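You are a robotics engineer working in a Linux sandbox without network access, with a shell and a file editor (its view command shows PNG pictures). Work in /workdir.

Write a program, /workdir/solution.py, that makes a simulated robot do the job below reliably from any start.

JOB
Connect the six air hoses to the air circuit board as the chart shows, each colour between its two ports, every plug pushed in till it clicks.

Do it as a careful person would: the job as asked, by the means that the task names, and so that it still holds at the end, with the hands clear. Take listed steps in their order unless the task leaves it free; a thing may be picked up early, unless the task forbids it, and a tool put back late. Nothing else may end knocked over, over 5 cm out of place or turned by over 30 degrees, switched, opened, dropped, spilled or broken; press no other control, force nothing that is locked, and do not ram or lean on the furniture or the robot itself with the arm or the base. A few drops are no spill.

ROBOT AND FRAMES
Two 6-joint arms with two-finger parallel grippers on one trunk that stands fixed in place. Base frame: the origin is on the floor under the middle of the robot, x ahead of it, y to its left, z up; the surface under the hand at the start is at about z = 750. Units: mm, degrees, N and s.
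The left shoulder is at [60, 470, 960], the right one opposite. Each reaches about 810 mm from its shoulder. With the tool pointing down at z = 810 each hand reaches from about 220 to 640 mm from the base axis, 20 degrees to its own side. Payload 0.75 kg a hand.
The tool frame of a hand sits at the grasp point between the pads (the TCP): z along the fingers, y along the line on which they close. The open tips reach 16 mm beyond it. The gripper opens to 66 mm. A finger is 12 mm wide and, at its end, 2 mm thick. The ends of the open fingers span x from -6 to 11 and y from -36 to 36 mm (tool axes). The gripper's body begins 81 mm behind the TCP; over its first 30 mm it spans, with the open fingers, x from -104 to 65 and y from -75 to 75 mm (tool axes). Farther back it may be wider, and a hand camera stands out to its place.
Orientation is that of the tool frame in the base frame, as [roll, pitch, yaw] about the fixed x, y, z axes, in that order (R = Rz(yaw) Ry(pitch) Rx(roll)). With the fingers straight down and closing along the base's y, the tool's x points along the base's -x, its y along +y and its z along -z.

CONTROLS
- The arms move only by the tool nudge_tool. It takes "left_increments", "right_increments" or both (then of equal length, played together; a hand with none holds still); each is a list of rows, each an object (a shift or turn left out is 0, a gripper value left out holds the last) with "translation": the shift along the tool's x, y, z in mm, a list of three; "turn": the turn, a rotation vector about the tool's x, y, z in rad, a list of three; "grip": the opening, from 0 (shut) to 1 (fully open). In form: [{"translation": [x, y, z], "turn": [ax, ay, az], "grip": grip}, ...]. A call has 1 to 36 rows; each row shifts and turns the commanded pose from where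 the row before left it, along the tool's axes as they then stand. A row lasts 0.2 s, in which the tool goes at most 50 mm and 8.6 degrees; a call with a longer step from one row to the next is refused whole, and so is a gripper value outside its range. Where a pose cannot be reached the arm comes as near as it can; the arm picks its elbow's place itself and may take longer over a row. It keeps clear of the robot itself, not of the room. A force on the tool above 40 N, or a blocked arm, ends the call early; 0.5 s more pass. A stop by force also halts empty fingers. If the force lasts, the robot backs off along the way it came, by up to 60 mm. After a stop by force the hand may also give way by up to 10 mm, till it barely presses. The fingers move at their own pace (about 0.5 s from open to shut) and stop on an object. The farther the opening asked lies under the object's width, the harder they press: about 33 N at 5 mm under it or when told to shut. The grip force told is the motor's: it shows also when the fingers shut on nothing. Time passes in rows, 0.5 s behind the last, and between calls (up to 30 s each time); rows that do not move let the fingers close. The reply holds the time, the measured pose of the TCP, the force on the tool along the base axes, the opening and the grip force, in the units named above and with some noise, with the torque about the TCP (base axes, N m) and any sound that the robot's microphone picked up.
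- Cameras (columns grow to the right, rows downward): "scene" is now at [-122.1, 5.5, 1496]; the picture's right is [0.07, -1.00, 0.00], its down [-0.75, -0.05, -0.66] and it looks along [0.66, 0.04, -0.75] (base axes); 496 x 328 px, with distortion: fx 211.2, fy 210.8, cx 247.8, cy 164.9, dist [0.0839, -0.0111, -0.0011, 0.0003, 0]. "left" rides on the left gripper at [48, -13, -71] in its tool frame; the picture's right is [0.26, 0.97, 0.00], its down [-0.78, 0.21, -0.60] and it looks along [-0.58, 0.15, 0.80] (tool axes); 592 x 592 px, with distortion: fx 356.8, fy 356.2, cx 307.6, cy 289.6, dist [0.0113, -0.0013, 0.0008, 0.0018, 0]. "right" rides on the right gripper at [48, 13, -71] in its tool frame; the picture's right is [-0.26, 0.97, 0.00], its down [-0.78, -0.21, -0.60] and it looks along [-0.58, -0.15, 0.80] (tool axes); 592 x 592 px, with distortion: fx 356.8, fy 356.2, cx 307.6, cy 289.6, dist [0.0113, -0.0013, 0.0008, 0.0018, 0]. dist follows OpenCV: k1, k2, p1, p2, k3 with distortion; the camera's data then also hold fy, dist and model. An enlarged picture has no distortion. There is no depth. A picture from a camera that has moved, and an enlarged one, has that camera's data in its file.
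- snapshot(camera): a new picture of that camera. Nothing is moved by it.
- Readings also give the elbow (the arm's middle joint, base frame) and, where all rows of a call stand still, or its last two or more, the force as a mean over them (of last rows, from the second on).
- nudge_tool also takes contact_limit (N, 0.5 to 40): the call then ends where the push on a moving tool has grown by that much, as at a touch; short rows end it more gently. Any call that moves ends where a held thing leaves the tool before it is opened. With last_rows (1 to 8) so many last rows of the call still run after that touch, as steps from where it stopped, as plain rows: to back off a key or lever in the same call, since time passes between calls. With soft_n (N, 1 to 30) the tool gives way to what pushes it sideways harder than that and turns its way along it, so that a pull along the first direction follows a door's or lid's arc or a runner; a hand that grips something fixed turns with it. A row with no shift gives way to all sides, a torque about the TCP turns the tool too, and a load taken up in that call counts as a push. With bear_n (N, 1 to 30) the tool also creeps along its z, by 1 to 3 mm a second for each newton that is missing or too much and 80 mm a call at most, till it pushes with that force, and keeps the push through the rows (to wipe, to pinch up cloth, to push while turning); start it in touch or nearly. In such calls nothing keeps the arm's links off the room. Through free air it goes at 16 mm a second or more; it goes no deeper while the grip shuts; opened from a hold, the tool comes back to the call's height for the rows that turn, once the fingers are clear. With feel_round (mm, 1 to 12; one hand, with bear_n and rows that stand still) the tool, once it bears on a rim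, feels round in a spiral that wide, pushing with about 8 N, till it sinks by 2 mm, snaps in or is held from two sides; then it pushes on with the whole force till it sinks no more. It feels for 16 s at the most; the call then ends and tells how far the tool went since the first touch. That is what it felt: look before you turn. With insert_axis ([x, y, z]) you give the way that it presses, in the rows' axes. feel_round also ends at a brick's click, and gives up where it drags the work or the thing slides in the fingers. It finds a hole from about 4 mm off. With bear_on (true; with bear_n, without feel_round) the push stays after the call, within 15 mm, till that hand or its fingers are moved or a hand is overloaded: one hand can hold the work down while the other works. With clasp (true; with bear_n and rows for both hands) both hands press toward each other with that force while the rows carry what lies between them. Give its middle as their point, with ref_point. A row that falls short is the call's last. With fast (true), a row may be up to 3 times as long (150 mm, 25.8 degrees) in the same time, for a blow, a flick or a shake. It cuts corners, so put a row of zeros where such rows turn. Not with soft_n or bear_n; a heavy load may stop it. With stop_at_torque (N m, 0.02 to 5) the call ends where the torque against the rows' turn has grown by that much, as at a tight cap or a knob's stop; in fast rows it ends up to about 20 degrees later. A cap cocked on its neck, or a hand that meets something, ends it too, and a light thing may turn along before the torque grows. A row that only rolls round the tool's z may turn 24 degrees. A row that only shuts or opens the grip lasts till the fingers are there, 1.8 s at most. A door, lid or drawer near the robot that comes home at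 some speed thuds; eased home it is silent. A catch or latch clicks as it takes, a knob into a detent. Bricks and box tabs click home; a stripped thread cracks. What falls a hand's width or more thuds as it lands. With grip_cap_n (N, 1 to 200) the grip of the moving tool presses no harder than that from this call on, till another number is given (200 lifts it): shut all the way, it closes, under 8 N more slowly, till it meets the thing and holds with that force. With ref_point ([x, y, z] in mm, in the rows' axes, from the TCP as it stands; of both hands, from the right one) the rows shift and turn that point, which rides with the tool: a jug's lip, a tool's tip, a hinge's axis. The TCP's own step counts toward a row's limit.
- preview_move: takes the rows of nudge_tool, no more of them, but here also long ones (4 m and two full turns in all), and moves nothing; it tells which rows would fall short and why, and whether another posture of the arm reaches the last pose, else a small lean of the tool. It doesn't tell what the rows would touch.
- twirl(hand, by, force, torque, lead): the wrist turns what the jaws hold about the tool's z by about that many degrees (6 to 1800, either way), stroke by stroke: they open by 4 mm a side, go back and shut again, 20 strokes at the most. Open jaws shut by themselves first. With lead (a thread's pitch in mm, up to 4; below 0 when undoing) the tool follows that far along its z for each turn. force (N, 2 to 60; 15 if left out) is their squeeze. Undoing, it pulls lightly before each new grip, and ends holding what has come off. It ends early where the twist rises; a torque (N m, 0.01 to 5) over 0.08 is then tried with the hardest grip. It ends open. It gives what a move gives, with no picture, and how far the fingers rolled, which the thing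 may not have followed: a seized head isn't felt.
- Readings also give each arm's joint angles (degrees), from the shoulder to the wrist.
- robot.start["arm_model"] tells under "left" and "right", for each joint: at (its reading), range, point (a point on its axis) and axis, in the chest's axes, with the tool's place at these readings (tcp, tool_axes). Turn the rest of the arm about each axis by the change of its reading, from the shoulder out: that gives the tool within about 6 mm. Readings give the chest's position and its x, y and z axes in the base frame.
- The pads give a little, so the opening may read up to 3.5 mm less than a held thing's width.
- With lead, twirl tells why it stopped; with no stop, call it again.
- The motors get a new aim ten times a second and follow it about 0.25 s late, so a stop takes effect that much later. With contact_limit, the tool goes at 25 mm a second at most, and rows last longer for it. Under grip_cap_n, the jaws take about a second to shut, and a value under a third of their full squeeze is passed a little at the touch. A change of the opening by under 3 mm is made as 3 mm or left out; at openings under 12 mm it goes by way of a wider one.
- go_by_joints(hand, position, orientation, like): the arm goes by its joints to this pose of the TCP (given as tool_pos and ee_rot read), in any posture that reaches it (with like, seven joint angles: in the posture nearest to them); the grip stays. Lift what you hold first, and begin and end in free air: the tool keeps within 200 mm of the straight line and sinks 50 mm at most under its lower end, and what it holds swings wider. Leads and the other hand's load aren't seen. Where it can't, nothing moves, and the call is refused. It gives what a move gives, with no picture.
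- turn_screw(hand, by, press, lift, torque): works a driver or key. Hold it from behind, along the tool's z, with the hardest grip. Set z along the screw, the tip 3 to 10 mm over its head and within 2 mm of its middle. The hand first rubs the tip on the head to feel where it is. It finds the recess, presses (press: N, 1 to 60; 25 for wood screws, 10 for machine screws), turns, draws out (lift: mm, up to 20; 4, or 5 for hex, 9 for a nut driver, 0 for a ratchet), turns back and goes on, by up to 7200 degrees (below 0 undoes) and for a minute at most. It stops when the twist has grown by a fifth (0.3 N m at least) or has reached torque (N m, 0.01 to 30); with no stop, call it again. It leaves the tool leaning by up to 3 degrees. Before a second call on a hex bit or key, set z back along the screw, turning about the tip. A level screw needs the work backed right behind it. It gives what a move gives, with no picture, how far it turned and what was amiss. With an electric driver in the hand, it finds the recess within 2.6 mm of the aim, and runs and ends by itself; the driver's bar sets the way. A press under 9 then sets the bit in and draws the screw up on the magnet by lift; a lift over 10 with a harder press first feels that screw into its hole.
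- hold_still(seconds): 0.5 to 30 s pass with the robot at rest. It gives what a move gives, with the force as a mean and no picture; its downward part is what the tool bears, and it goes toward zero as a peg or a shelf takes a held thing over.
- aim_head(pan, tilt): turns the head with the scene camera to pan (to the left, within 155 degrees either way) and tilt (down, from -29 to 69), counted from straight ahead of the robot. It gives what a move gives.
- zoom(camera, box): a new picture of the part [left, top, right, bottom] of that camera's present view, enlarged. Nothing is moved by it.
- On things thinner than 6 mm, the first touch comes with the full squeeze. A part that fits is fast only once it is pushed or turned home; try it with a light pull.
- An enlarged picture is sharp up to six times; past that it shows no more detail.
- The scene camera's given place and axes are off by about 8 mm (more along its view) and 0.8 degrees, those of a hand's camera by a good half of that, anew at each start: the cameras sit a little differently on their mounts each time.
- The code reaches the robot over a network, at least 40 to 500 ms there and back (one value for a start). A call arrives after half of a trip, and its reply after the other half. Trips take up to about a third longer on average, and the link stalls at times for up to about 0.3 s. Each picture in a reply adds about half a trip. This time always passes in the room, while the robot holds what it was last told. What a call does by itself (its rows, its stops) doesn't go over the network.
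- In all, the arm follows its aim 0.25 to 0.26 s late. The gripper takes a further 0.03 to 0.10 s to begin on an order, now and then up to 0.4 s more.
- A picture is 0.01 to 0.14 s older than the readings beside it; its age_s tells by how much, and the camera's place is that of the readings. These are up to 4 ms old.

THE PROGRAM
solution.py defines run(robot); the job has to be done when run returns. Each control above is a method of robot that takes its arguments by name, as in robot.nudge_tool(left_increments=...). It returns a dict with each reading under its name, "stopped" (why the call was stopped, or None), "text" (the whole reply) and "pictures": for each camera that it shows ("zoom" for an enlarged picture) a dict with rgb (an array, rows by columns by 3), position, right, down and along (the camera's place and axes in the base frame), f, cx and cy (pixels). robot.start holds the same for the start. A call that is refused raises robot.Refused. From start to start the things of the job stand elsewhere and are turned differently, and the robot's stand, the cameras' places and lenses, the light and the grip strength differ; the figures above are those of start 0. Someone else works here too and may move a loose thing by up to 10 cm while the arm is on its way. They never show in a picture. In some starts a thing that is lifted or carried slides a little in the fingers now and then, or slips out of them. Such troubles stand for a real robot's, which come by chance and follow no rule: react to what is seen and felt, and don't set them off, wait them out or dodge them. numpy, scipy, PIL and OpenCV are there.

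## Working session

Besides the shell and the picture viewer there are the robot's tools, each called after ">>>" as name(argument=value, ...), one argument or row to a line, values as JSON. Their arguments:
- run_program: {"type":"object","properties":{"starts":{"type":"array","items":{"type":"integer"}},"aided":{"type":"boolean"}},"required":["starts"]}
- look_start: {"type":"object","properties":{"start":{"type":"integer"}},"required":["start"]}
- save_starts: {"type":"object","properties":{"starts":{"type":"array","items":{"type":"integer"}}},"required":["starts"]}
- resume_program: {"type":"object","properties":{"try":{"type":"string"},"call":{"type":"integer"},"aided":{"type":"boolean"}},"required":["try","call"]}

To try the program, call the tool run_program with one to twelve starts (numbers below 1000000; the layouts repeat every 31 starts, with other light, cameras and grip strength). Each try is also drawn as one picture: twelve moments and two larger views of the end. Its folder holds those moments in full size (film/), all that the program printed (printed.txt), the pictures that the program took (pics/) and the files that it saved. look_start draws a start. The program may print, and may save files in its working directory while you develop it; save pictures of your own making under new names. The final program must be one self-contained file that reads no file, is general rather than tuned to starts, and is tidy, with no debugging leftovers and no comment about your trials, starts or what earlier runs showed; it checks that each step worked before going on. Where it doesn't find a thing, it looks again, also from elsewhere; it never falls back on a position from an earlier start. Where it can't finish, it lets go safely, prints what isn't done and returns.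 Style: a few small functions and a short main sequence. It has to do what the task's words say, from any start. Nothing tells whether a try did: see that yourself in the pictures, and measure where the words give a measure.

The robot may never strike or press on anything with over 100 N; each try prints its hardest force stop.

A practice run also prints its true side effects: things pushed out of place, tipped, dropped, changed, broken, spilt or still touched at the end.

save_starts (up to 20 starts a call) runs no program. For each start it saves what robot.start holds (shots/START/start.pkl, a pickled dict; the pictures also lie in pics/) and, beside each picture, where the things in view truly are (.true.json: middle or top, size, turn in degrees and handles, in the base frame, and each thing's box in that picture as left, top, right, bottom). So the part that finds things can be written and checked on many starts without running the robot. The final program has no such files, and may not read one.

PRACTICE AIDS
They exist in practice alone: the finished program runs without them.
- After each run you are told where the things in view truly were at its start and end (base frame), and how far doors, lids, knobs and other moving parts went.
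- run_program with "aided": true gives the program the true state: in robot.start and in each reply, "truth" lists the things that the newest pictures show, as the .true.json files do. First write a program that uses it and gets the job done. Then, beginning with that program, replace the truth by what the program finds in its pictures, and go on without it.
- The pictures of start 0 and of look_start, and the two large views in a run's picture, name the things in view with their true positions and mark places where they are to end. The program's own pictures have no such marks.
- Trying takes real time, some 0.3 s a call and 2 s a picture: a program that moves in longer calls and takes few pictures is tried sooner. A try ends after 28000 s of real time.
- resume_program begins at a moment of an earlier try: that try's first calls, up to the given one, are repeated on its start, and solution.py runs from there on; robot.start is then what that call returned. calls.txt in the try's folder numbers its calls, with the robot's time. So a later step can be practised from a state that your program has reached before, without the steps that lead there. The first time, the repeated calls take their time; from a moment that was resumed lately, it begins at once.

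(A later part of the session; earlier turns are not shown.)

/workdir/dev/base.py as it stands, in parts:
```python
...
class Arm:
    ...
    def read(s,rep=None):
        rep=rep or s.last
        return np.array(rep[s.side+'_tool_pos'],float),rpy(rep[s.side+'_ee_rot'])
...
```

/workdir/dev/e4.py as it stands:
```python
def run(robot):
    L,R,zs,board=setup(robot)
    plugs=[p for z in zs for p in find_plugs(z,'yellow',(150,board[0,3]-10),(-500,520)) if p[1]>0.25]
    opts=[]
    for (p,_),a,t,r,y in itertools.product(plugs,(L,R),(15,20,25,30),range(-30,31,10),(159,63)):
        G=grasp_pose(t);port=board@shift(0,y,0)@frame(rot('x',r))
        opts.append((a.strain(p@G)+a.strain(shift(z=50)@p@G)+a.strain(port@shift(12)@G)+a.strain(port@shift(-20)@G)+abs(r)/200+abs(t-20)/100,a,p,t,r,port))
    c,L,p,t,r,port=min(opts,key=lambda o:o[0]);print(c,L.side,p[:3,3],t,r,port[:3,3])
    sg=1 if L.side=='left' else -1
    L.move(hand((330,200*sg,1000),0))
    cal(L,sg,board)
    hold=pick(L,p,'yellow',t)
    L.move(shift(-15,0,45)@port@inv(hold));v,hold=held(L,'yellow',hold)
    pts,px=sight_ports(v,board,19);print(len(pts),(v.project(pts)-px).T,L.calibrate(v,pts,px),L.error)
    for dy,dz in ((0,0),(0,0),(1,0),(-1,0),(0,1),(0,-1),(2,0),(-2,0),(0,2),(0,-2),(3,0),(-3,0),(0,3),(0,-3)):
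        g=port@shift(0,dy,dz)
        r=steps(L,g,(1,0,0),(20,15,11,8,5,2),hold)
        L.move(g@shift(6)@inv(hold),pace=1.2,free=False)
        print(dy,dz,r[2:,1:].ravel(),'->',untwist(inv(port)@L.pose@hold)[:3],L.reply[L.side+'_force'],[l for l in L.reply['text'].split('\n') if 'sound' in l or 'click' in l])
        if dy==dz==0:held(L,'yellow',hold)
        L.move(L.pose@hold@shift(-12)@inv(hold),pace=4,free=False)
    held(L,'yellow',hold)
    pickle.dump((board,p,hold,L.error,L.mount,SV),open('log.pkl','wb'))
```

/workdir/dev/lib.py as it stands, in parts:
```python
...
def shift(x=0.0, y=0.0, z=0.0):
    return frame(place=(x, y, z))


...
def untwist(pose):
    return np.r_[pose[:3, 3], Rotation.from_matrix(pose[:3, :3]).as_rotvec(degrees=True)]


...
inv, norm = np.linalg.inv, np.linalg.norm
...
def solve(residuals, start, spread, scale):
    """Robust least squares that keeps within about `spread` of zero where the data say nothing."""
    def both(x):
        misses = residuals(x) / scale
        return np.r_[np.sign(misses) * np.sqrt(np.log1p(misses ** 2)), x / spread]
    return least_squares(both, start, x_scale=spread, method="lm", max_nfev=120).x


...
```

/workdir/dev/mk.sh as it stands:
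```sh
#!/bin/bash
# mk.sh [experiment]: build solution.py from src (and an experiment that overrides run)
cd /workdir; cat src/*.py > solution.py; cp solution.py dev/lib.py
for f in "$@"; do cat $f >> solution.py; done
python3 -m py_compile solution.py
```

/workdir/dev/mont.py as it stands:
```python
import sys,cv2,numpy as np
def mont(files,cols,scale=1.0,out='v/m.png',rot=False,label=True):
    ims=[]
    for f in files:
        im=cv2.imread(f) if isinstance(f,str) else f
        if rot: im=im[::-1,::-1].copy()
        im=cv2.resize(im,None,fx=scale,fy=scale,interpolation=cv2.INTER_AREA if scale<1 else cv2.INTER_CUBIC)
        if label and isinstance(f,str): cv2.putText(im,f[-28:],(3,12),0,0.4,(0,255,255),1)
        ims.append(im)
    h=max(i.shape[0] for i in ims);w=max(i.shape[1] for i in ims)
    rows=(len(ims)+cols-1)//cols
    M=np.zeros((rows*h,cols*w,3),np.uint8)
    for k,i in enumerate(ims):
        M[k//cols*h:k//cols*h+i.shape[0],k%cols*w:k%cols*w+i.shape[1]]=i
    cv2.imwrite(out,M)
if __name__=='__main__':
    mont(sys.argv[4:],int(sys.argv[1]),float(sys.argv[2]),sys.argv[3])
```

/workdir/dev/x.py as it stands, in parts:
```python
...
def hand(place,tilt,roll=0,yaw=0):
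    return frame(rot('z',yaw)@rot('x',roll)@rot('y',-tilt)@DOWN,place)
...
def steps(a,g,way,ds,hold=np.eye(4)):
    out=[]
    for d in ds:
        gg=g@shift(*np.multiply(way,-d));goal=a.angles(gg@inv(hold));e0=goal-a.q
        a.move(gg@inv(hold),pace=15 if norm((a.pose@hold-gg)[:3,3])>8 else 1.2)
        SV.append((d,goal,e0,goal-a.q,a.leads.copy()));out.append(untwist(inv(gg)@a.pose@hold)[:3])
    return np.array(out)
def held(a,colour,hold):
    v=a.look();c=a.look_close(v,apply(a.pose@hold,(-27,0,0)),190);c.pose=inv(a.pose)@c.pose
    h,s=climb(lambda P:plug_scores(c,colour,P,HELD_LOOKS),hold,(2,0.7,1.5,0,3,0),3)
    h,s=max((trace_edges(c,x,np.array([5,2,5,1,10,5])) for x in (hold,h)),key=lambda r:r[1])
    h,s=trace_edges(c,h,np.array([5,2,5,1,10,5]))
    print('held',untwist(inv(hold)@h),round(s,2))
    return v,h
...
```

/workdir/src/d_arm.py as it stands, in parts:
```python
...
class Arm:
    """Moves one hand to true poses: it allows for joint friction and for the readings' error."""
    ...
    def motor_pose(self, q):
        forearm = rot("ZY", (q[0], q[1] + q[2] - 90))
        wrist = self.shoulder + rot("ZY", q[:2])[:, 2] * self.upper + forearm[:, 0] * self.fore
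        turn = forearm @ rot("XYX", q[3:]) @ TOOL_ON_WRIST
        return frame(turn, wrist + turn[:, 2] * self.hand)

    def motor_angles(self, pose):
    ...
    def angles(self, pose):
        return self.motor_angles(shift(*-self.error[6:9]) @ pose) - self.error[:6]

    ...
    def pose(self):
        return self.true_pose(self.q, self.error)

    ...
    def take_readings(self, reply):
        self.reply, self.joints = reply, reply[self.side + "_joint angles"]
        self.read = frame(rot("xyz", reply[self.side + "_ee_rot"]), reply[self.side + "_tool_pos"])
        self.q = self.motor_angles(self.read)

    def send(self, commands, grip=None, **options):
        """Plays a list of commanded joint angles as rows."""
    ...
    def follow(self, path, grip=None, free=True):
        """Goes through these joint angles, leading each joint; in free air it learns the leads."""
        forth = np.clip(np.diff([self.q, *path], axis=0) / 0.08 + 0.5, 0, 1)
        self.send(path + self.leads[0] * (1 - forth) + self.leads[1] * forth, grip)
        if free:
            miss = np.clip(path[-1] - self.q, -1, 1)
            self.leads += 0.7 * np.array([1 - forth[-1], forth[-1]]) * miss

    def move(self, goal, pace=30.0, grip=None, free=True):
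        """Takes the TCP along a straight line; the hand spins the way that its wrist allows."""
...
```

View /workdir/v/m.png

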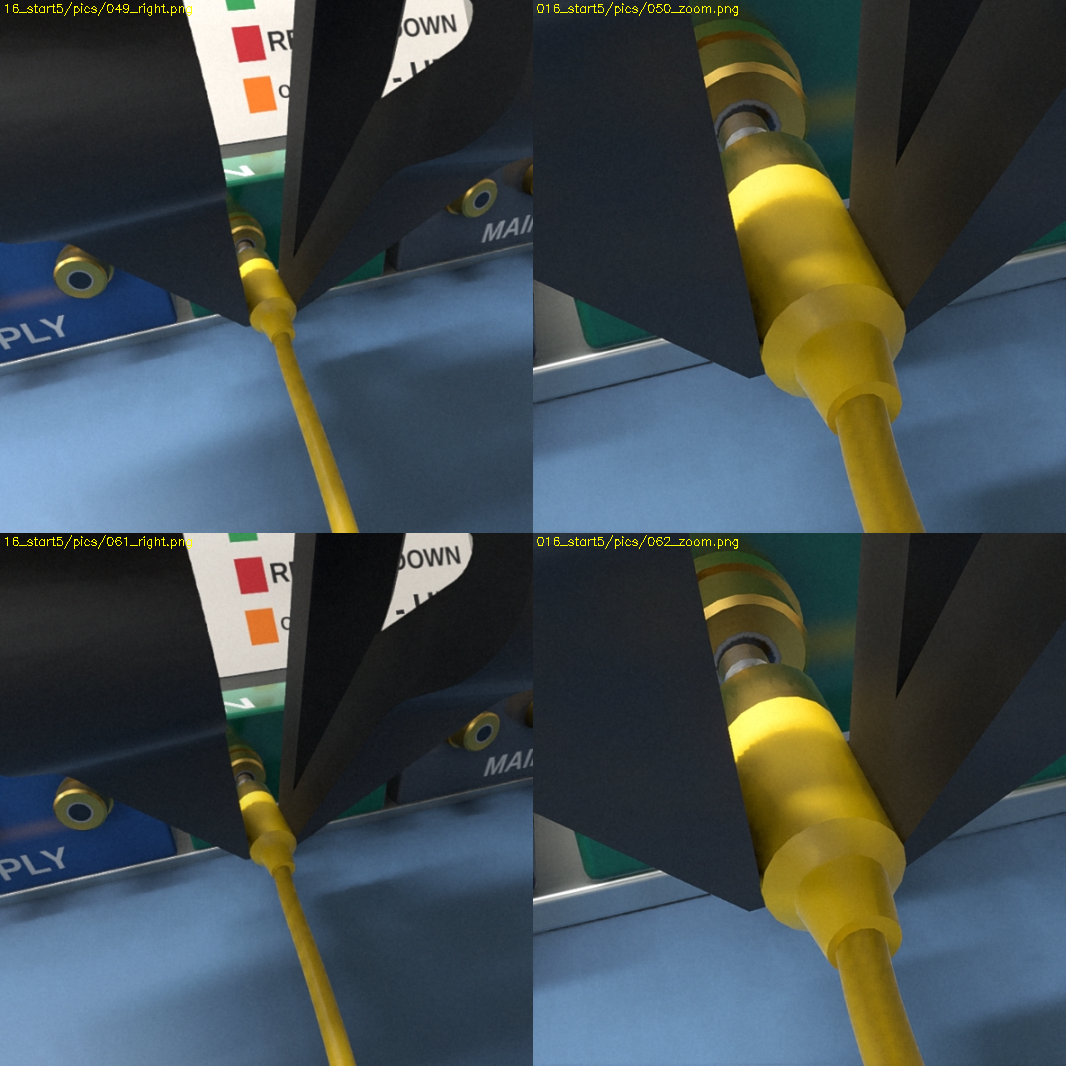

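View /workdir/runs/016_start5/film.png

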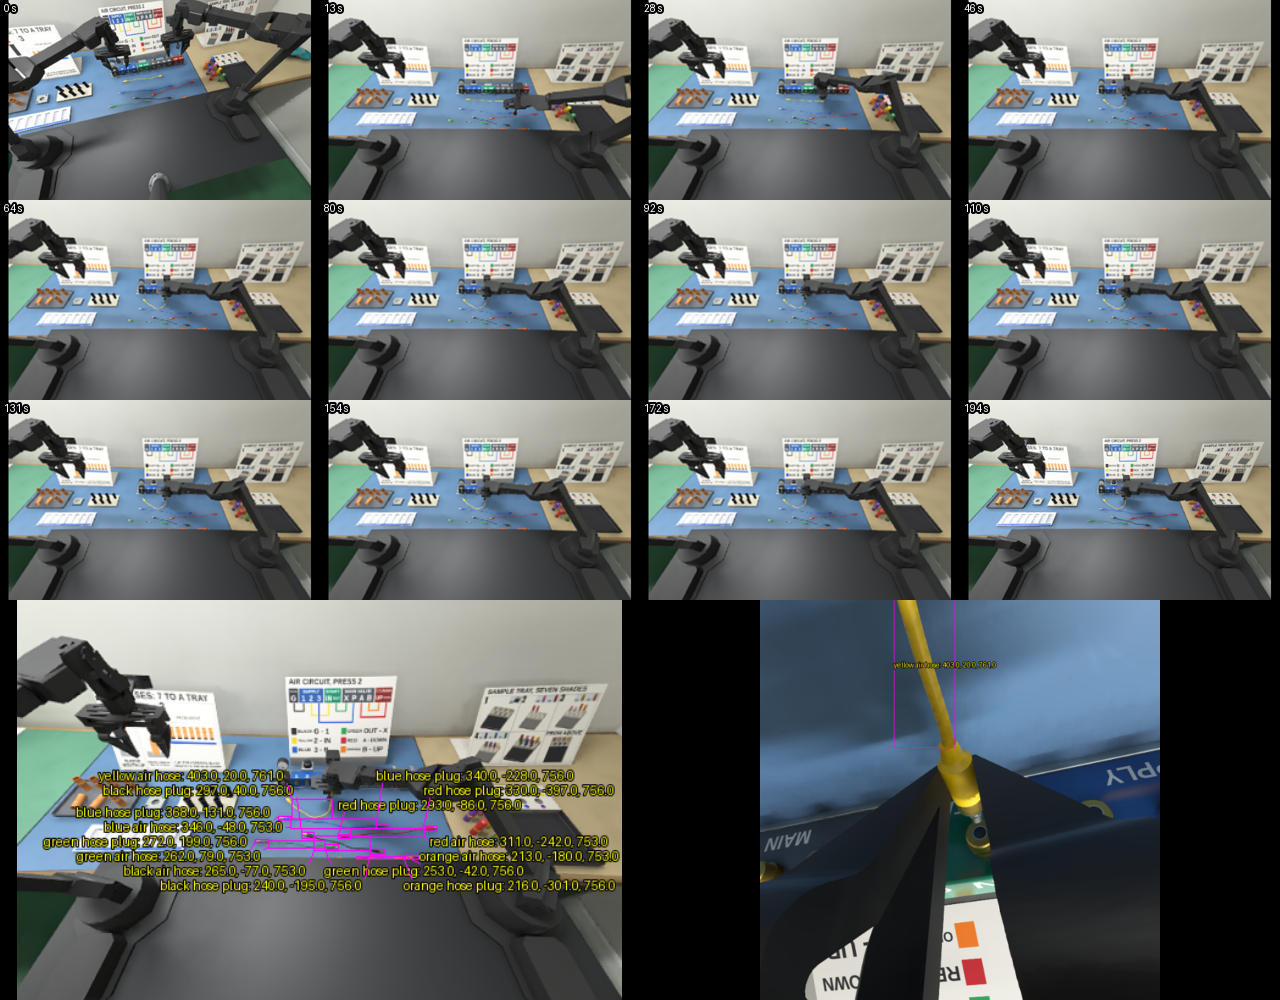

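```bash
cd /workdir && python3 - <<'E'
s=open('dev/e4.py').read()
i=s.index("    for dy,dz in")
s=s[:i]+'''    r=steps(L,port,(1,0,0),(20,15,11,8,5,2),hold)
    pickle.dump((board,port,hold,L.error,L.mount,L.leads,L.command,robot.start['arm_model'],L.side),open('log.pkl','wb'))
    q=L.q.copy();p0=L.pose
    for d in range(2,50,3):
        g=L.angles(port@shift(d)@inv(hold))
        L.follow(np.array([g]),free=False)
        print(d,untwist(inv(port)@L.pose@hold),L.reply[L.side+'_force'],L.reply['stopped'],[k for k in L.reply if k not in robot.start])
        if L.reply['stopped'] or 'click' in L.reply['text']: print(L.reply['text']);break
    held(L,'yellow',hold)
'''
open('dev/e5.py','w').write(s)
E
dev/mk.sh dev/x.py dev/e5.py
```

```text
(no output)
```

>>> run_program(
  starts=[5],
  aided=true,
)

```text
start 5: the program ran to its end; ended at 57 s after 48 calls; force stops 1, the hardest at 40 N; side effects: yellow hose b is still touched; picture: runs/017_start5/film.png
truly, at the start (base frame, mm): green air hose middle [262.0, 79.0, 753.0]; green hose plug middle [272.0, 199.0, 756.0], turned -178.0 degrees; green hose plug middle [253.0, -42.0, 756.0], turned -98.0 degrees; red air hose middle [311.0, -242.0, 753.0]; red hose plug middle [293.0, -86.0, 756.0], turned 174.0 degrees; red hose plug middle [330.0, -397.0, 756.0], turned 153.0 degrees; black air hose middle [265.0, -77.0, 753.0]; black hose plug middle [297.0, 40.0, 756.0], turned 163.0 degrees; black hose plug middle [240.0, -195.0, 756.0], turned 168.0 degrees; blue air hose middle [346.0, -48.0, 753.0]; blue hose plug middle [368.0, 131.0, 756.0], turned 170.0 degrees; blue hose plug middle [340.0, -228.0, 756.0], turned -179.0 degrees; yellow air hose middle [452.0, -43.0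, 753.0]; yellow hose plug middle [460.0, 98.0, 756.0], turned -1.0 degrees; yellow hose plug middle [444.0, -184.0, 756.0], turned 176.0 degrees; tall black liner middle [466.0, 347.0, 781.0], turned -90.0 degrees
truly, at the end (base frame, mm): green air hose middle [262.0, 79.0, 753.0]; green hose plug middle [272.0, 199.0, 756.0], turned -178.0 degrees; green hose plug middle [253.0, -42.0, 756.0], turned -98.0 degrees; orange air hose middle [213.0, -180.0, 753.0]; orange hose plug middle [216.0, -301.0, 756.0], turned -178.0 degrees; red air hose middle [311.0, -242.0, 753.0]; red hose plug middle [293.0, -86.0, 756.0], turned 174.0 degrees; red hose plug middle [330.0, -397.0, 756.0], turned 153.0 degrees; black air hose middle [265.0, -77.0, 753.0]; black hose plug middle [297.0, 40.0, 756.0], turned 163.0 degrees; black hose plug middle [240.0, -195.0, 756.0], turned 168.0 degrees; blue air hose middle [346.0, -48.0, 753.0]; blue hose plug middle [368.0, 131.0, 756.0], turned 170.0 degrees; blue hose plug middle [340.0, -228.0, 756.0], turned -179.0 degrees; yellow air hose middle [412.0, 18.0, 756.0]; yellow hose plug middle [458.0, 126.0, 756.0], turned -51.0 degrees
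721313592 [-0.2  0.2  1.  -0.9 -1.2 -0.5  3.7  5.3  2.2  2.4 -4.6  3.6 -0.  -0.2 -0.1]
[(array([ 446. , -204.5,  756. ]), np.float64(-96.00000000000001), np.float64(0.713681517288004)), (array([ 446. , -204.5,  756. ]), np.float64(-96.00000000000001), np.float64(0.7045846792864949))]
[ 0.9 -1.  -0.9 -1.6  2.1 -0.9  0.3  1.1  0.2]
[ 0.9 -0.7 -2.1] [-15.1, -13.4, 9.7]
10.8
held [ 0.1 -0.1  0.7 -0.   1.5 -0.5] 0.64
held [-0.1 -0.1  0.1 -0.   0.  -0.3] 0.71
3 [[-4.6 -3.6 -2.8]
 [-0.9 -1.3 -1.8]] 1.2869967544961582 [-0.3  0.7  0.6 -0.9 -1.1 -0.5  1.5  5.5  4.4  2.3 -4.5  3.7  0.1 -0.2 -0.1]
2 [ 0.7  0.1  0.2  0.1  0.2 -0.2] [-13.8, -13.7, 4.0] None ["right joints allow a turn about the tool's z of"]
5 [ 1.   0.3  0.1  0.   0.6 -0.5] [-19.3, -17.0, 6.7] None ["right joints allow a turn about the tool's z of"]
8 [ 1.6  0.6 -5.3 -0.4  0.9 -0.5] [-20.1, -18.8, 5.2] None ["right joints allow a turn about the tool's z of"]
11 [  3.2   1.  -10.   -0.4   1.2  -0.6] [-24.7, -23.2, 2.8] None ["right joints allow a turn about the tool's z of"]
14 [ 3.4  1.  -8.8 -0.2  1.8 -0.9] [-26.6, -23.8, -5.2] None ["right joints allow a turn about the tool's z of"]
17 [ 3.3  0.2 -9.8 -0.5  2.2 -1.2] [-5.4, -5.2, -0.3] stopped in row 1 (right hand): the force on the tool passed its limit at 40 N (the readings are from after the stop); the commanded pose is now the measured one ["right joints allow a turn about the tool's z of", 'stops so far', 'stopped in row 1 (right hand)']
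time_s: 56.7
left_tool_pos: [325.9, 399.9, 1101.0]
left_ee_rot: [-179.5, 0.4, 179.9]
left_force: [-0.5, -0.9, -0.9]
left_moment: [0.01, -0.04, -0.02]
left_gripper_width: 66.0
left_finger_force: 0.0
left_joint angles: [14.5, -15.8, 0.0, 98.9, 0.4, 96.4, 14.4]
left_elbow: [36.0, 475.8, 1265.0]
right_tool_pos: [481.4, -48.5, 793.6]
right_ee_rot: [179.7, 19.0, 178.1]
right_force: [-5.4, -5.2, -0.3]
right_moment: [0.22, -0.15, 0.03]
right_gripper_width: 10.6
right_finger_force: 29.8
right_joint angles: [49.9, 52.6, 0.0, 59.4, -17.5, 57.0, 59.8]
right_elbow: [236.8, -260.2, 1095.0]
right joints allow a turn about the tool's z of: [110.0, -230.0]
chest position: [0.0, 0.1, 960.1]
chest axes: [[1.0, 0.0001, 0.0], [-0.0001, 1.0, 0.0], [0.0, 0.0, 1.0]]
head pan, tilt: [0.1, 51.9]
stops so far: 1, the hardest at 40 N
stopped in row 1 (right hand): the force on the tool passed its limit at 40 N (the readings are from after the stop); the commanded pose is now the measured one
held [ -2.6  -0.1   9.1  -0.  -19.5   0.3] 0.71
```

```bash
cd /workdir && tail -n 16 runs/017_start5/calls.txt; ls runs/017_start5/pics | tail -n 8; python3 - <<'E'
import sys;sys.path.insert(0,'dev')
from mont import mont
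import cv2
a=cv2.imread('runs/016_start5/pics/050_zoom.png')[::-1,::-1]
import glob
b=cv2.imread(sorted(glob.glob('runs/017_start5/pics/*zoom.png'))[-1])[::-1,::-1]
c=cv2.imread('runs/016_start5/pics/180_zoom.png')[::-1,::-1]
g=lambda x:(255*(x/255.)**0.6).astype('u1')
mont([g(a[20:220,150:350]),g(b[0:200,150:350]),g(c[0:200,150:350])],3,2.5,'v/m.png')
E
```

```text
33 42.6 s snapshot
34 42.7 s zoom
35 44.4 s nudge_tool
36 46.0 s nudge_tool
37 47.4 s nudge_tool
38 48.9 s nudge_tool
39 50.4 s nudge_tool
40 51.8 s nudge_tool
41 52.5 s nudge_tool
42 53.4 s nudge_tool
43 54.2 s nudge_tool
44 55.0 s nudge_tool
45 55.7 s nudge_tool
46 56.7 s nudge_tool
47 56.8 s snapshot
48 56.9 s zoom
039_right.json
039_right.png
040_zoom.json
040_zoom.png
055_right.json
055_right.png
056_zoom.json
056_zoom.png
```

View /workdir/v/m.png

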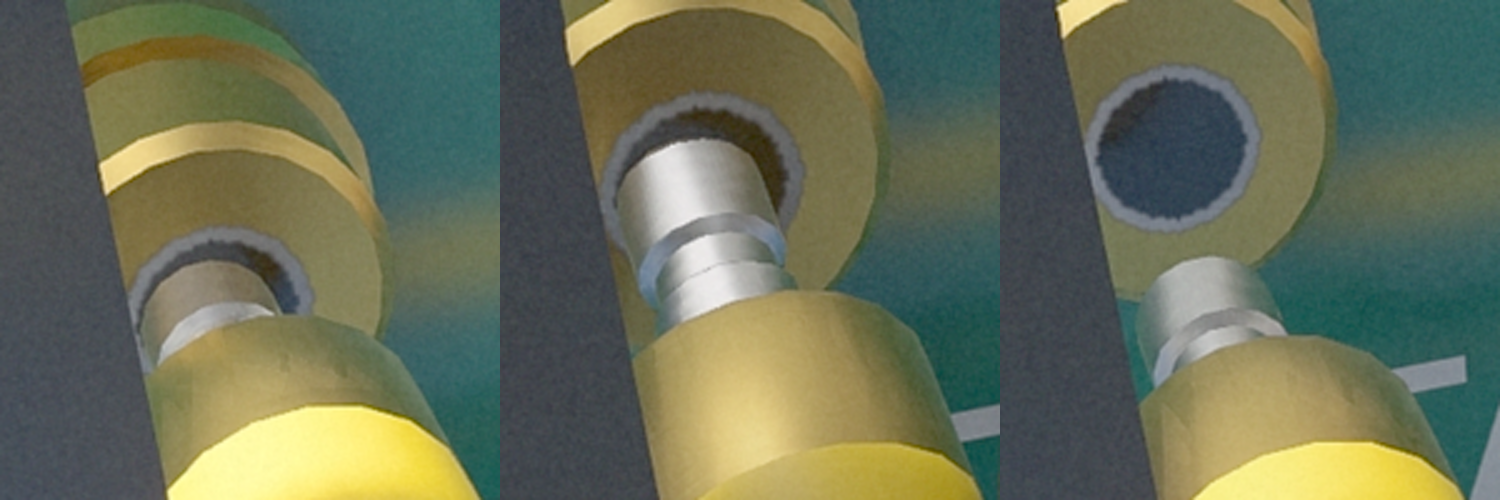

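```bash
cd /workdir && cat > dev/r.py <<'E'

def resume(robot,path):
    board,port,hold,error,mount,leads,command,model,side=pickle.load(open(path,'rb'))
    a=Arm.__new__(Arm);a.robot,a.side=robot,side
    m=model[side];points=np.array(m["point"]+[m["tcp"]])[[1,3,5,7]]
    a.shoulder=points[0]+robot.start["chest position"];a.upper,a.fore,a.hand=norm(np.diff(points,axis=0),axis=1)
    a.error,a.leads,a.command,a.mount,a.sightings=error,leads,command,mount,[]
    a.take_readings(robot.start)
    return a,board,port,hold
def jac(a,q):
    p=a.motor_pose(q);J=[]
    for k in range(6):
        d=np.zeros(6);d[k]=0.01;p2=a.motor_pose(q+d)
        J.append(np.r_[(p2-p)[:3,3]/1000,Rotation.from_matrix(p2[:3,:3]@p[:3,:3].T).as_rotvec()]/np.radians(0.01))
    return np.array(J).T
def cmdq(a): return a.motor_angles(a.command)
def torques(a): return jac(a,a.q).T@np.r_[a.reply[a.side+'_force'],a.reply[a.side+'_moment']]
def extra(a):
    return '\n'.join(l for l in a.reply['text'].split('\n') if not l.startswith(('left','right','chest','head')))
E
cat > dev/e6.py <<'E'
def run(robot):
    L,board,port,hold=resume(robot,'/workdir/runs/017_start5/log.pkl')
    print(untwist(inv(port)@L.pose@hold),L.reply[L.side+'_force'])
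    L.take_readings(robot.nudge_tool(right_increments=[{}]*10,bear_n=20,feel_round=2,insert_axis=hold[:3,0].tolist()))
    print(untwist(inv(port)@L.pose@hold),L.reply[L.side+'_force'],extra(L))
    held(L,'yellow',hold)
E
dev/mk.sh dev/x.py dev/r.py dev/e6.py
```

```text
(no output)
```

>>> resume_program(
  try="017_start5",
  call=40,
  aided=true,
)

```text
start 5: the program ran to its end; ended at 56 s after 3 calls; force stops 1, the hardest at 40 N; side effects: yellow hose b is still touched; picture: runs/018_start5/film.png
truly, at the start (base frame, mm): green air hose middle [262.0, 79.0, 753.0]; green hose plug middle [272.0, 199.0, 756.0], turned -178.0 degrees; green hose plug middle [253.0, -42.0, 756.0], turned -98.0 degrees; red air hose middle [311.0, -242.0, 753.0]; red hose plug middle [293.0, -86.0, 756.0], turned 174.0 degrees; red hose plug middle [330.0, -397.0, 756.0], turned 153.0 degrees; black air hose middle [265.0, -77.0, 753.0]; black hose plug middle [297.0, 40.0, 756.0], turned 163.0 degrees; black hose plug middle [240.0, -195.0, 756.0], turned 168.0 degrees; blue air hose middle [346.0, -48.0, 753.0]; blue hose plug middle [368.0, 131.0, 756.0], turned 170.0 degrees; blue hose plug middle [340.0, -228.0, 756.0], turned -179.0 degrees; yellow air hose middle [452.0, -43.0, 753.0]; yellow hose plug middle [460.0, 98.0, 756.0], turned -1.0 degrees; yellow hose plug middle [444.0, -184.0, 756.0], turned 176.0 degrees; tall black liner middle [466.0, 347.0, 781.0], turned -90.0 degrees
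truly, at the end (base frame, mm): green air hose middle [262.0, 79.0, 753.0]; green hose plug middle [272.0, 199.0, 756.0], turned -178.0 degrees; green hose plug middle [253.0, -42.0, 756.0], turned -98.0 degrees; orange air hose middle [213.0, -180.0, 753.0]; orange hose plug middle [216.0, -301.0, 756.0], turned -178.0 degrees; red air hose middle [311.0, -242.0, 753.0]; red hose plug middle [293.0, -86.0, 756.0], turned 174.0 degrees; red hose plug middle [330.0, -397.0, 756.0], turned 153.0 degrees; black air hose middle [265.0, -77.0, 753.0]; black hose plug middle [297.0, 40.0, 756.0], turned 163.0 degrees; black hose plug middle [240.0, -195.0, 756.0], turned 168.0 degrees; blue air hose middle [346.0, -48.0, 753.0]; blue hose plug middle [368.0, 131.0, 756.0], turned 170.0 degrees; blue hose plug middle [340.0, -228.0, 756.0], turned -179.0 degrees; yellow air hose middle [413.0, 17.0, 759.0]; yellow hose plug middle [458.0, 126.0, 756.0], turned -51.0 degrees
[-2.9 -0.5  0.   0.   0.2 -0.1] [-8.5, -10.2, 2.2]
[ 4.9  0.4 -7.4 -0.8  2.6 -0.1] [-5.8, -6.1, -0.6] time_s: 55.8
the right tool went since the first touch: [5.1, 0.1, -6.3]
stops so far: 1, the hardest at 40 N
stopped in row 10 (right hand): the force on the tool passed its limit at 40 N (the readings are from after the stop); the commanded pose is now the measured one
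held [ -1.9  -0.7   7.6   0.1 -14.   -1. ] 0.74
```

```bash
cd /workdir && cat > dev/e7.py <<'E'
def run(robot):
    L,board,port,hold=resume(robot,'/workdir/runs/017_start5/log.pkl')
    L.move(shift(-25,0,15)@L.pose)
    q0=cmdq(L);rng=np.random.default_rng(0);D=[];T=[]
    for k in range(24):
        L.send([q0+rng.uniform(-1,1,6)*(0.4,1.3,0.7,0.5,0.5,0.5)]*1)
        L.take_readings(robot.hold_still(seconds=0.6))
        D.append(cmdq(L)-L.q);T.append(torques(L))
    D,T=np.array(D),np.array(T)
    np.set_printoptions(precision=2)
    for i in range(6):
        k,b=np.polyfit(D[:,i],T[:,i],1);print(i,round(k,3),round(b,3),np.std(T[:,i]-k*D[:,i]-b).round(3),D[:,i].min().round(2),D[:,i].max().round(2))
    print(jac(L,L.q))
    pickle.dump((D,T),open('log.pkl','wb'))
E
dev/mk.sh dev/x.py dev/r.py dev/e7.py; python3 - <<'E'
import sys;sys.path.insert(0,'dev')
from mont import mont
import cv2,glob
b=cv2.imread(sorted(glob.glob('runs/018_start5/pics/*zoom.png'))[-1])[::-1,::-1]
g=lambda x:(255*(x/255.)**0.6).astype('u1')
mont([g(b[0:400,100:500])],1,1.5,'v/m.png')
E
```

```text
(no output)
```

>>> resume_program(
  try="017_start5",
  call=40,
  aided=true,
)

```text
start 5: the program ran to its end; ended at 100 s after 49 calls; force stops 0; side effects: yellow hose b is still touched; picture: runs/019_start5/film.png
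truly, at the start (base frame, mm): green air hose middle [262.0, 79.0, 753.0]; green hose plug middle [272.0, 199.0, 756.0], turned -178.0 degrees; green hose plug middle [253.0, -42.0, 756.0], turned -98.0 degrees; red air hose middle [311.0, -242.0, 753.0]; red hose plug middle [293.0, -86.0, 756.0], turned 174.0 degrees; red hose plug middle [330.0, -397.0, 756.0], turned 153.0 degrees; black air hose middle [265.0, -77.0, 753.0]; black hose plug middle [297.0, 40.0, 756.0], turned 163.0 degrees; black hose plug middle [240.0, -195.0, 756.0], turned 168.0 degrees; blue air hose middle [346.0, -48.0, 753.0]; blue hose plug middle [368.0, 131.0, 756.0], turned 170.0 degrees; blue hose plug middle [340.0, -228.0, 756.0], turned -179.0 degrees; yellow air hose middle [452.0, -43.0, 753.0]; yellow hose plug middle [460.0, 98.0, 756.0], turned -1.0 degrees; yellow hose plug middle [444.0, -184.0, 756.0], turned 176.0 degrees; tall black liner middle [466.0, 347.0, 781.0], turned -90.0 degrees
truly, at the end (base frame, mm): green air hose middle [262.0, 79.0, 753.0]; green hose plug middle [272.0, 199.0, 756.0], turned -178.0 degrees; green hose plug middle [253.0, -42.0, 756.0], turned -98.0 degrees; orange air hose middle [213.0, -180.0, 753.0]; orange hose plug middle [216.0, -301.0, 756.0], turned -178.0 degrees; red air hose middle [311.0, -242.0, 753.0]; red hose plug middle [293.0, -86.0, 756.0], turned 174.0 degrees; red hose plug middle [330.0, -397.0, 756.0], turned 153.0 degrees; black air hose middle [265.0, -77.0, 753.0]; black hose plug middle [297.0, 40.0, 756.0], turned 163.0 degrees; black hose plug middle [240.0, -195.0, 756.0], turned 168.0 degrees; blue air hose middle [346.0, -48.0, 753.0]; blue hose plug middle [368.0, 131.0, 756.0], turned 170.0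 degrees; blue hose plug middle [340.0, -228.0, 756.0], turned -179.0 degrees; yellow air hose middle [396.0, 22.0, 775.0]; yellow hose plug middle [456.0, 128.0, 756.0], turned -51.0 degrees
0 -0.811 0.117 0.548 -0.09 0.28
1 -1.021 -1.157 0.913 -3.09 -0.41
2 -2.987 -0.817 1.486 -0.67 0.11
3 -0.658 -0.175 0.138 -0.64 -0.01
4 -1.25 -0.337 0.915 -0.5 0.28
5 -0.04 0.0 0.033 -0.09 0.46
[[-0.42 -0.08 -0.19 -0.13 -0.08  0.  ]
 [ 0.39 -0.11 -0.25  0.07 -0.18 -0.  ]
 [ 0.   -0.57 -0.32 -0.05 -0.04  0.  ]
 [ 0.   -0.8  -0.8   0.55 -0.84  0.37]
 [-0.    0.6   0.6   0.72  0.45  0.02]
 [ 1.   -0.   -0.   -0.42 -0.32 -0.93]]
```

View /workdir/v/m.png

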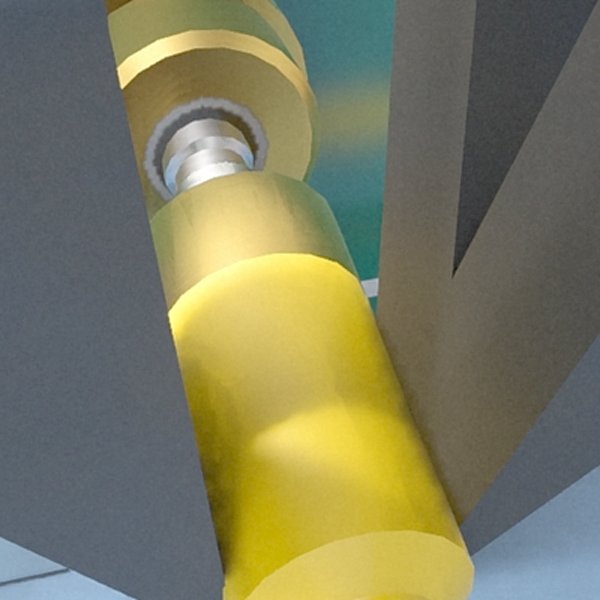

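```bash
cd /workdir && python3 - <<'E'
import pickle,numpy as np
np.set_printoptions(precision=2,suppress=True,linewidth=170)
D,T=pickle.load(open('runs/019_start5/log.pkl','rb'))
print(np.c_[D,T])
E
cat dev/e2.py | head -30; ls runs
```

```text
[[ 0.28 -2.9  -0.35 -0.32 -0.01  0.4  -0.64  2.43  0.88  0.06 -0.3   0.03]
 [ 0.24 -1.65 -0.24 -0.09  0.25 -0.09  0.39 -1.16 -2.8  -0.33 -1.56 -0.06]
 [ 0.16 -3.09  0.04 -0.29 -0.03  0.24 -0.25  2.27  0.41  0.05 -0.66 -0.02]
 [-0.03 -2.06  0.03 -0.42 -0.29  0.46 -0.08  2.25  2.51  0.27  0.98 -0.07]
 [ 0.22 -2.06  0.04 -0.1   0.04  0.23  0.8   0.   -1.87 -0.03 -1.43  0.01]
 [ 0.26 -2.05 -0.35 -0.32 -0.16  0.27 -0.3  -0.1  -0.58 -0.1  -0.22  0.01]
 [ 0.11 -0.81  0.11 -0.24 -0.11  0.11 -0.2  -1.8  -1.66 -0.25 -0.44  0.01]
 [ 0.22 -2.19 -0.3  -0.46 -0.42  0.43  0.66  1.25  0.56  0.21 -0.01 -0.03]
 [ 0.07 -0.91 -0.14 -0.36 -0.05  0.29 -0.06  0.45  1.74  0.27  1.02  0.01]
 [ 0.25 -2.66 -0.16 -0.31 -0.5   0.23 -0.25  1.89  1.24  0.04  0.39 -0.05]
 [ 0.22 -2.47 -0.56 -0.36 -0.21  0.45  0.36  2.04  0.85  0.31  0.04  0.02]
 [ 0.04 -0.5  -0.31 -0.27  0.28  0.06  0.84 -0.33 -0.25  0.14 -0.23 -0.02]
 [ 0.18 -0.52 -0.12 -0.37 -0.13  0.2  -0.47 -0.84  0.16 -0.18  0.36 -0.03]
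 [ 0.16 -1.8  -0.28 -0.23 -0.1   0.07  0.9  -0.24 -2.51  0.   -1.7   0.06]
 [-0.09 -1.09 -0.27 -0.01 -0.48  0.04 -0.03 -0.27 -0.33 -0.16  0.   -0.06]
 [ 0.15 -0.46 -0.63 -0.09  0.    0.29 -1.24  1.28  3.05  0.06  1.82 -0.03]
 [-0.05 -0.41 -0.01 -0.23 -0.3  -0.04  0.38 -0.98 -1.1  -0.07 -0.52  0.02]
 [ 0.22 -0.7  -0.62 -0.09 -0.22  0.02 -1.01  0.31  1.92 -0.    1.54  0.02]
 [ 0.06 -1.11 -0.26 -0.64  0.13 -0.01  0.29  0.16  0.    0.13 -0.23  0.05]
 [ 0.12 -1.72 -0.32 -0.01 -0.21 -0.02  0.06 -0.25 -2.22 -0.21 -1.43  0.03]
 [-0.01 -1.9  -0.35 -0.24 -0.23  0.4   0.18  0.13 -1.05 -0.12 -0.69 -0.01]
 [ 0.23 -2.33 -0.67 -0.31  0.07  0.42 -0.61  2.59  1.69  0.06  0.25 -0.02]
 [ 0.14 -1.46 -0.36 -0.22  0.05  0.13 -0.27  0.89  0.58 -0.05 -0.02 -0.05]
 [ 0.26 -1.9  -0.07 -0.31  0.07 -0.02  0.61 -0.17 -2.4  -0.15 -1.88  0.  ]]

import pickle
np.set_printoptions(precision=2,suppress=True,linewidth=170)
def hand(place,tilt,roll=0,yaw=0):
    return frame(rot('z',yaw)@rot('x',roll)@rot('y',-tilt)@DOWN,place)
def run(robot):
    a=Arm(robot,'left');b=Arm(robot,'right');b.move(hand((330,-330,1050),0))
    log=[];rng=np.random.default_rng(0)
    g=hand((490,150,860),25,-10);a.move(g);q=a.angles(g)
    def go(tag,*cs):
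        a.send(cs);log.append((tag,cs[-1],a.q.copy(),a.reply['left_joint angles'],a.reply['left_force'],a.reply['time_s']))
    for tag,eps,n in (('A',0.002,10),('B',0.03,10),('C',0,10)):
        for k in range(6):go('x',q-4-rng.uniform(0,3,6));go(tag,q,*[q-eps*((j+1)%2) for j in range(n)])
    for k in range(10):go('D',q-0.002,q)
    for k in range(10):go('E',*[q-0.002,q]*5)
    for k in range(6):go('F',q,q)
    for k in range(4):
        a.take_readings(robot.hold_still(seconds=3));log.append(('G',q,a.q.copy(),a.reply['left_joint angles'],a.reply['left_force'],a.reply['time_s']))
    pickle.dump((q,log),open('log.pkl','wb'))
002_start1
004_start0
005_start0
006_start0
006_start7
007_start0
008_start0
008_start3
009_start0
009_start3
010_start0
011_start0
012_start14
012_start2
012_start5
012_start9
013_start5
014_start5
015_start5
016_start5
017_start5
018_start5
019_start5
```

```bash
cd /workdir && python3 - <<'E'
import pickle,numpy as np
np.set_printoptions(precision=2,suppress=True,linewidth=170)
D,T=pickle.load(open('runs/019_start5/log.pkl','rb'))
A=np.c_[D,np.ones(len(D))]
X=np.linalg.lstsq(A,T,rcond=None)[0];print(X.T);print((T-A@X).std(0),T.std(0))
# directions
rng=np.random.default_rng(0);C=np.array([rng.uniform(-1,1,6)*(0.4,1.3,0.7,0.5,0.5,0.5) for k in range(24)])
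Q=C-D
dQ=np.diff(Q,axis=0);dC=np.diff(C,axis=0)
J=np.array([[-0.42,-0.08,-0.19,-0.13,-0.08,0],[0.39,-0.11,-0.25,0.07,-0.18,0],[0,-0.57,-0.32,-0.05,-0.04,0],[0,-0.8,-0.8,0.55,-0.84,0.37],[0,0.6,0.6,0.72,0.45,0.02],[1,0,0,-0.42,-0.32,-0.93]])
W=np.linalg.solve(J.T,T.T).T
print(np.c_[dQ,W[1:]])
for name,Z in (('sq',np.tanh(dQ/0.1)),('sc',np.tanh(dC/0.1)),('dq',dQ)):
    A=np.c_[Z,np.ones(len(Z))];X=np.linalg.lstsq(A,T[1:],rcond=None)[0];print(name,(T[1:]-A@X).std(0));print(X.T)
E
```

```text
[[-1.38 -0.27  0.58 -0.78  0.37 -1.26 -0.02]
 [-1.8  -0.82 -1.87 -0.96  0.2   2.64 -1.8 ]
 [-0.33  0.71 -2.27 -1.81 -0.94  5.74 -1.11]
 [-0.35 -0.01 -0.18 -0.52  0.02  0.39 -0.22]
 [ 0.71  0.83 -1.15 -0.67 -1.16  3.25 -0.17]
 [ 0.04 -0.   -0.02 -0.07  0.   -0.07 -0.02]]
[0.46 0.64 1.08 0.11 0.58 0.03] [0.55 1.22 1.62 0.17 0.95 0.03]
[[ 0.01 -0.05  0.59  0.69 -0.26 -0.43  5.9   7.48  0.21 -0.26  0.07 -0.04]
 [ 0.28 -0.37 -0.01 -0.57  0.32  0.21  2.67  1.92 -5.23  0.26 -0.12  0.13]
 [-0.25 -0.02 -0.98  0.08  0.07 -0.11 -3.49 -4.28 -2.89  0.14 -0.07  0.12]
 [ 0.   -0.1   1.35  0.54 -0.31  0.24  4.27  6.73 -1.86 -0.06 -0.03 -0.03]
 [ 0.02  0.01 -0.82 -0.04  0.04 -0.38  2.15  1.73 -0.01 -0.19  0.18 -0.08]
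 [-0.02  0.05  0.65 -0.44 -0.    0.17  2.36  2.27  2.83 -0.21  0.15 -0.09]
 [-0.02 -0.05 -0.34  0.75 -0.04 -0.02 -0.4   1.3  -2.21 -0.11  0.02 -0.01]
 [-0.26  0.01  0.39 -0.76  0.28 -0.42 -4.3  -4.95  0.47  0.2  -0.01  0.07]
 [ 0.02 -0.02 -0.45  0.51 -0.2   0.05 -0.01 -0.62 -2.93 -0.17  0.03 -0.02]
 [ 0.09 -0.06 -0.1  -0.16 -0.21  0.4   0.56  1.76 -3.54 -0.17  0.2  -0.09]
 [ 0.02 -0.04  0.14 -0.56 -0.16  0.65 -1.09  0.82  0.3   0.1  -0.11  0.06]
 [ 0.06  0.05 -0.01  0.41  0.4  -0.08 -1.26 -2.75  1.92  0.1  -0.11  0.07]
 [ 0.42 -0.01  0.53 -0.06 -0.13 -0.07  5.68  8.78 -1.66 -0.19  0.12 -0.14]
 [-0.18  0.01 -0.08  0.21 -0.03 -0.03  0.79  0.89  0.61 -0.26  0.05 -0.04]
 [ 0.17 -0.02 -0.61  0.01  0.39 -0.03 -5.03 -8.82 -0.08  0.15 -0.03  0.09]
 [-0.43 -0.04  0.6   0.1  -0.2  -0.39  0.99  2.09  1.12 -0.   -0.06 -0.02]
 [ 0.26  0.16 -0.26 -0.42 -0.11  0.64 -3.45 -6.11  1.49 -0.16  0.14 -0.08]
 [-0.45 -0.08  0.13  0.04 -0.08 -0.89 -0.39  0.2  -0.7   0.23 -0.11  0.04]
 [ 0.52  0.04  0.5  -0.59  0.46  0.06  6.04  6.92 -1.34 -0.19  0.12 -0.1 ]
 [-0.2  -0.04  0.08  0.73 -0.56 -0.24  3.18  4.07 -1.06 -0.24  0.07 -0.08]
 [ 0.19 -0.11 -0.86 -0.2   0.04  0.3  -0.01 -1.83 -4.64  0.2  -0.16  0.1 ]
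 [ 0.03  0.01 -0.08  0.03  0.25  0.36 -0.   -1.01 -1.81  0.19 -0.17  0.12]
 [ 0.   -0.06  0.08  0.27  0.   -0.34  5.62  7.52 -2.24  0.11 -0.13  0.03]]
sq [0.34 0.54 0.93 0.12 0.58 0.02]
[[-0.05 -0.35  0.3   0.06 -0.22  0.02 -0.07]
 [-0.15 -1.43 -0.93 -0.33  0.22  0.12  0.22]
 [-0.85 -0.24 -1.46 -0.63  0.37  0.1   0.06]
 [-0.11 -0.16 -0.11 -0.12 -0.01 -0.01 -0.02]
 [-0.54  0.49 -0.8  -0.36  0.1   0.   -0.01]
 [ 0.01  0.    0.01 -0.02 -0.01 -0.01 -0.01]]
sc [0.44 0.77 0.97 0.14 0.6  0.02]
[[-0.14 -0.12  0.21  0.12 -0.08 -0.08  0.01]
 [-0.14 -0.41 -0.83  0.03  0.5   0.33  0.52]
 [-0.3   0.08 -1.14 -0.29  0.49  0.48  0.11]
 [-0.05 -0.04 -0.08 -0.05  0.04  0.02  0.01]
 [-0.14  0.23 -0.58 -0.23  0.11  0.23 -0.09]
 [ 0.01 -0.01  0.01 -0.02 -0.   -0.01 -0.01]]
dq [0.38 0.64 0.88 0.13 0.54 0.02]
[[ 0.08 -1.21  0.46  0.04 -0.83 -0.19 -0.02]
 [-0.08 -6.17 -1.38  0.02 -0.02  0.87  0.25]
 [-3.5  -0.35 -1.86 -0.29  1.93  2.    0.02]
 [-0.29 -0.46 -0.12 -0.13 -0.07  0.11 -0.01]
 [-2.24  2.64 -0.92 -0.23  1.17  1.1  -0.05]
 [ 0.07  0.05  0.02 -0.05 -0.07 -0.06 -0.01]]
```

```bash
cd /workdir && cat > dev/e8.py <<'E'
def run(robot):
    L,board,port,hold=resume(robot,'/workdir/runs/017_start5/log.pkl')
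    L.move(shift(-40,0,30)@L.pose);L.send([cmdq(L)],grip=1);L.move(shift(0,-60,40)@L.pose)
    g=hand((400,-130,790),20);L.move(shift(z=30)@g,grip=0)
    L.move(shift(z=-18)@g);L.move(shift(z=-30)@g,pace=3,free=False)
    log=[]
    def go(c):
        L.send([c]);L.take_readings(robot.hold_still(seconds=0.5))
        log.append((cmdq(L),L.q.copy(),np.r_[L.reply['right_force'],L.reply['right_moment']],jac(L,L.q)))
        return L.reply['right_force']
    c=cmdq(L)
    for k in range(14):
        c=c+(0,0.4,0.3,0,0,0);f=go(c);print(L.pose[:3,3],f)
        if f[2]>24:break
    for j,amp in ((0,1.5),(2,1.2),(3,1.5),(4,1.5)):
        for s in (0.33,0.67,1,0.5,0,-0.5,-1,-0.5,0):
            f=go(c+np.eye(6)[j]*amp*s)
        print(j,L.pose[:3,3],f)
    pickle.dump(log,open('log.pkl','wb'))
E
dev/mk.sh dev/x.py dev/r.py dev/e8.py
```

```text
(no output)
```

>>> resume_program(
  try="017_start5",
  call=40,
  aided=true,
)

```text
start 5: the program ran to its end; ended at 134 s after 88 calls; force stops 0; side effects: none; picture: runs/020_start5/film.png
truly, at the start (base frame, mm): green air hose middle [262.0, 79.0, 753.0]; green hose plug middle [272.0, 199.0, 756.0], turned -178.0 degrees; green hose plug middle [253.0, -42.0, 756.0], turned -98.0 degrees; red air hose middle [311.0, -242.0, 753.0]; red hose plug middle [293.0, -86.0, 756.0], turned 174.0 degrees; red hose plug middle [330.0, -397.0, 756.0], turned 153.0 degrees; black air hose middle [265.0, -77.0, 753.0]; black hose plug middle [297.0, 40.0, 756.0], turned 163.0 degrees; black hose plug middle [240.0, -195.0, 756.0], turned 168.0 degrees; blue air hose middle [346.0, -48.0, 753.0]; blue hose plug middle [368.0, 131.0, 756.0], turned 170.0 degrees; blue hose plug middle [340.0, -228.0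, 756.0], turned -179.0 degrees; yellow air hose middle [452.0, -43.0, 753.0]; yellow hose plug middle [460.0, 98.0, 756.0], turned -1.0 degrees; yellow hose plug middle [444.0, -184.0, 756.0], turned 176.0 degrees; tall black liner middle [466.0, 347.0, 781.0], turned -90.0 degrees
truly, at the end (base frame, mm): green air hose middle [262.0, 79.0, 753.0]; green hose plug middle [272.0, 199.0, 756.0], turned -178.0 degrees; green hose plug middle [253.0, -42.0, 756.0], turned -98.0 degrees; orange air hose middle [213.0, -180.0, 753.0]; orange hose plug middle [216.0, -301.0, 756.0], turned -178.0 degrees; red air hose middle [311.0, -242.0, 753.0]; red hose plug middle [293.0, -86.0, 756.0], turned 174.0 degrees; red hose plug middle [330.0, -397.0, 756.0], turned 153.0 degrees; black air hose middle [265.0, -77.0, 753.0]; black hose plug middle [297.0, 40.0, 756.0], turned 163.0 degrees; black hose plug middle [240.0, -195.0, 756.0], turned 168.0 degrees; blue air hose middle [346.0, -48.0, 753.0]; blue hose plug middle [368.0, 131.0, 756.0], turned 170.0 degrees; blue hose plug middle [340.0, -228.0, 756.0], turned -179.0 degrees; yellow air hose middle [394.0, 12.0, 753.0]; yellow hose plug middle [457.0, 137.0, 756.0], turned -38.0 degrees
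[ 404.1 -126.1  765.2] [-6.7, -8.1, 12.0]
[ 404.1 -126.1  765.1] [-4.4, -3.1, 18.2]
[ 404.  -126.   765.2] [-4.5, -5.9, 18.6]
[ 404.1 -126.   765.1] [-1.2, -0.5, 23.5]
[ 404.  -126.   765.1] [-3.4, -2.4, 24.1]
0 [ 404.1 -126.1  765.1] [-3.4, -3.4, 24.9]
2 [ 404.  -126.   765.1] [-0.7, -0.5, 24.6]
3 [ 404.  -125.9  765.1] [-1.4, -2.8, 26.0]
4 [ 404.1 -126.1  765.1] [-2.2, -1.3, 27.4]
```

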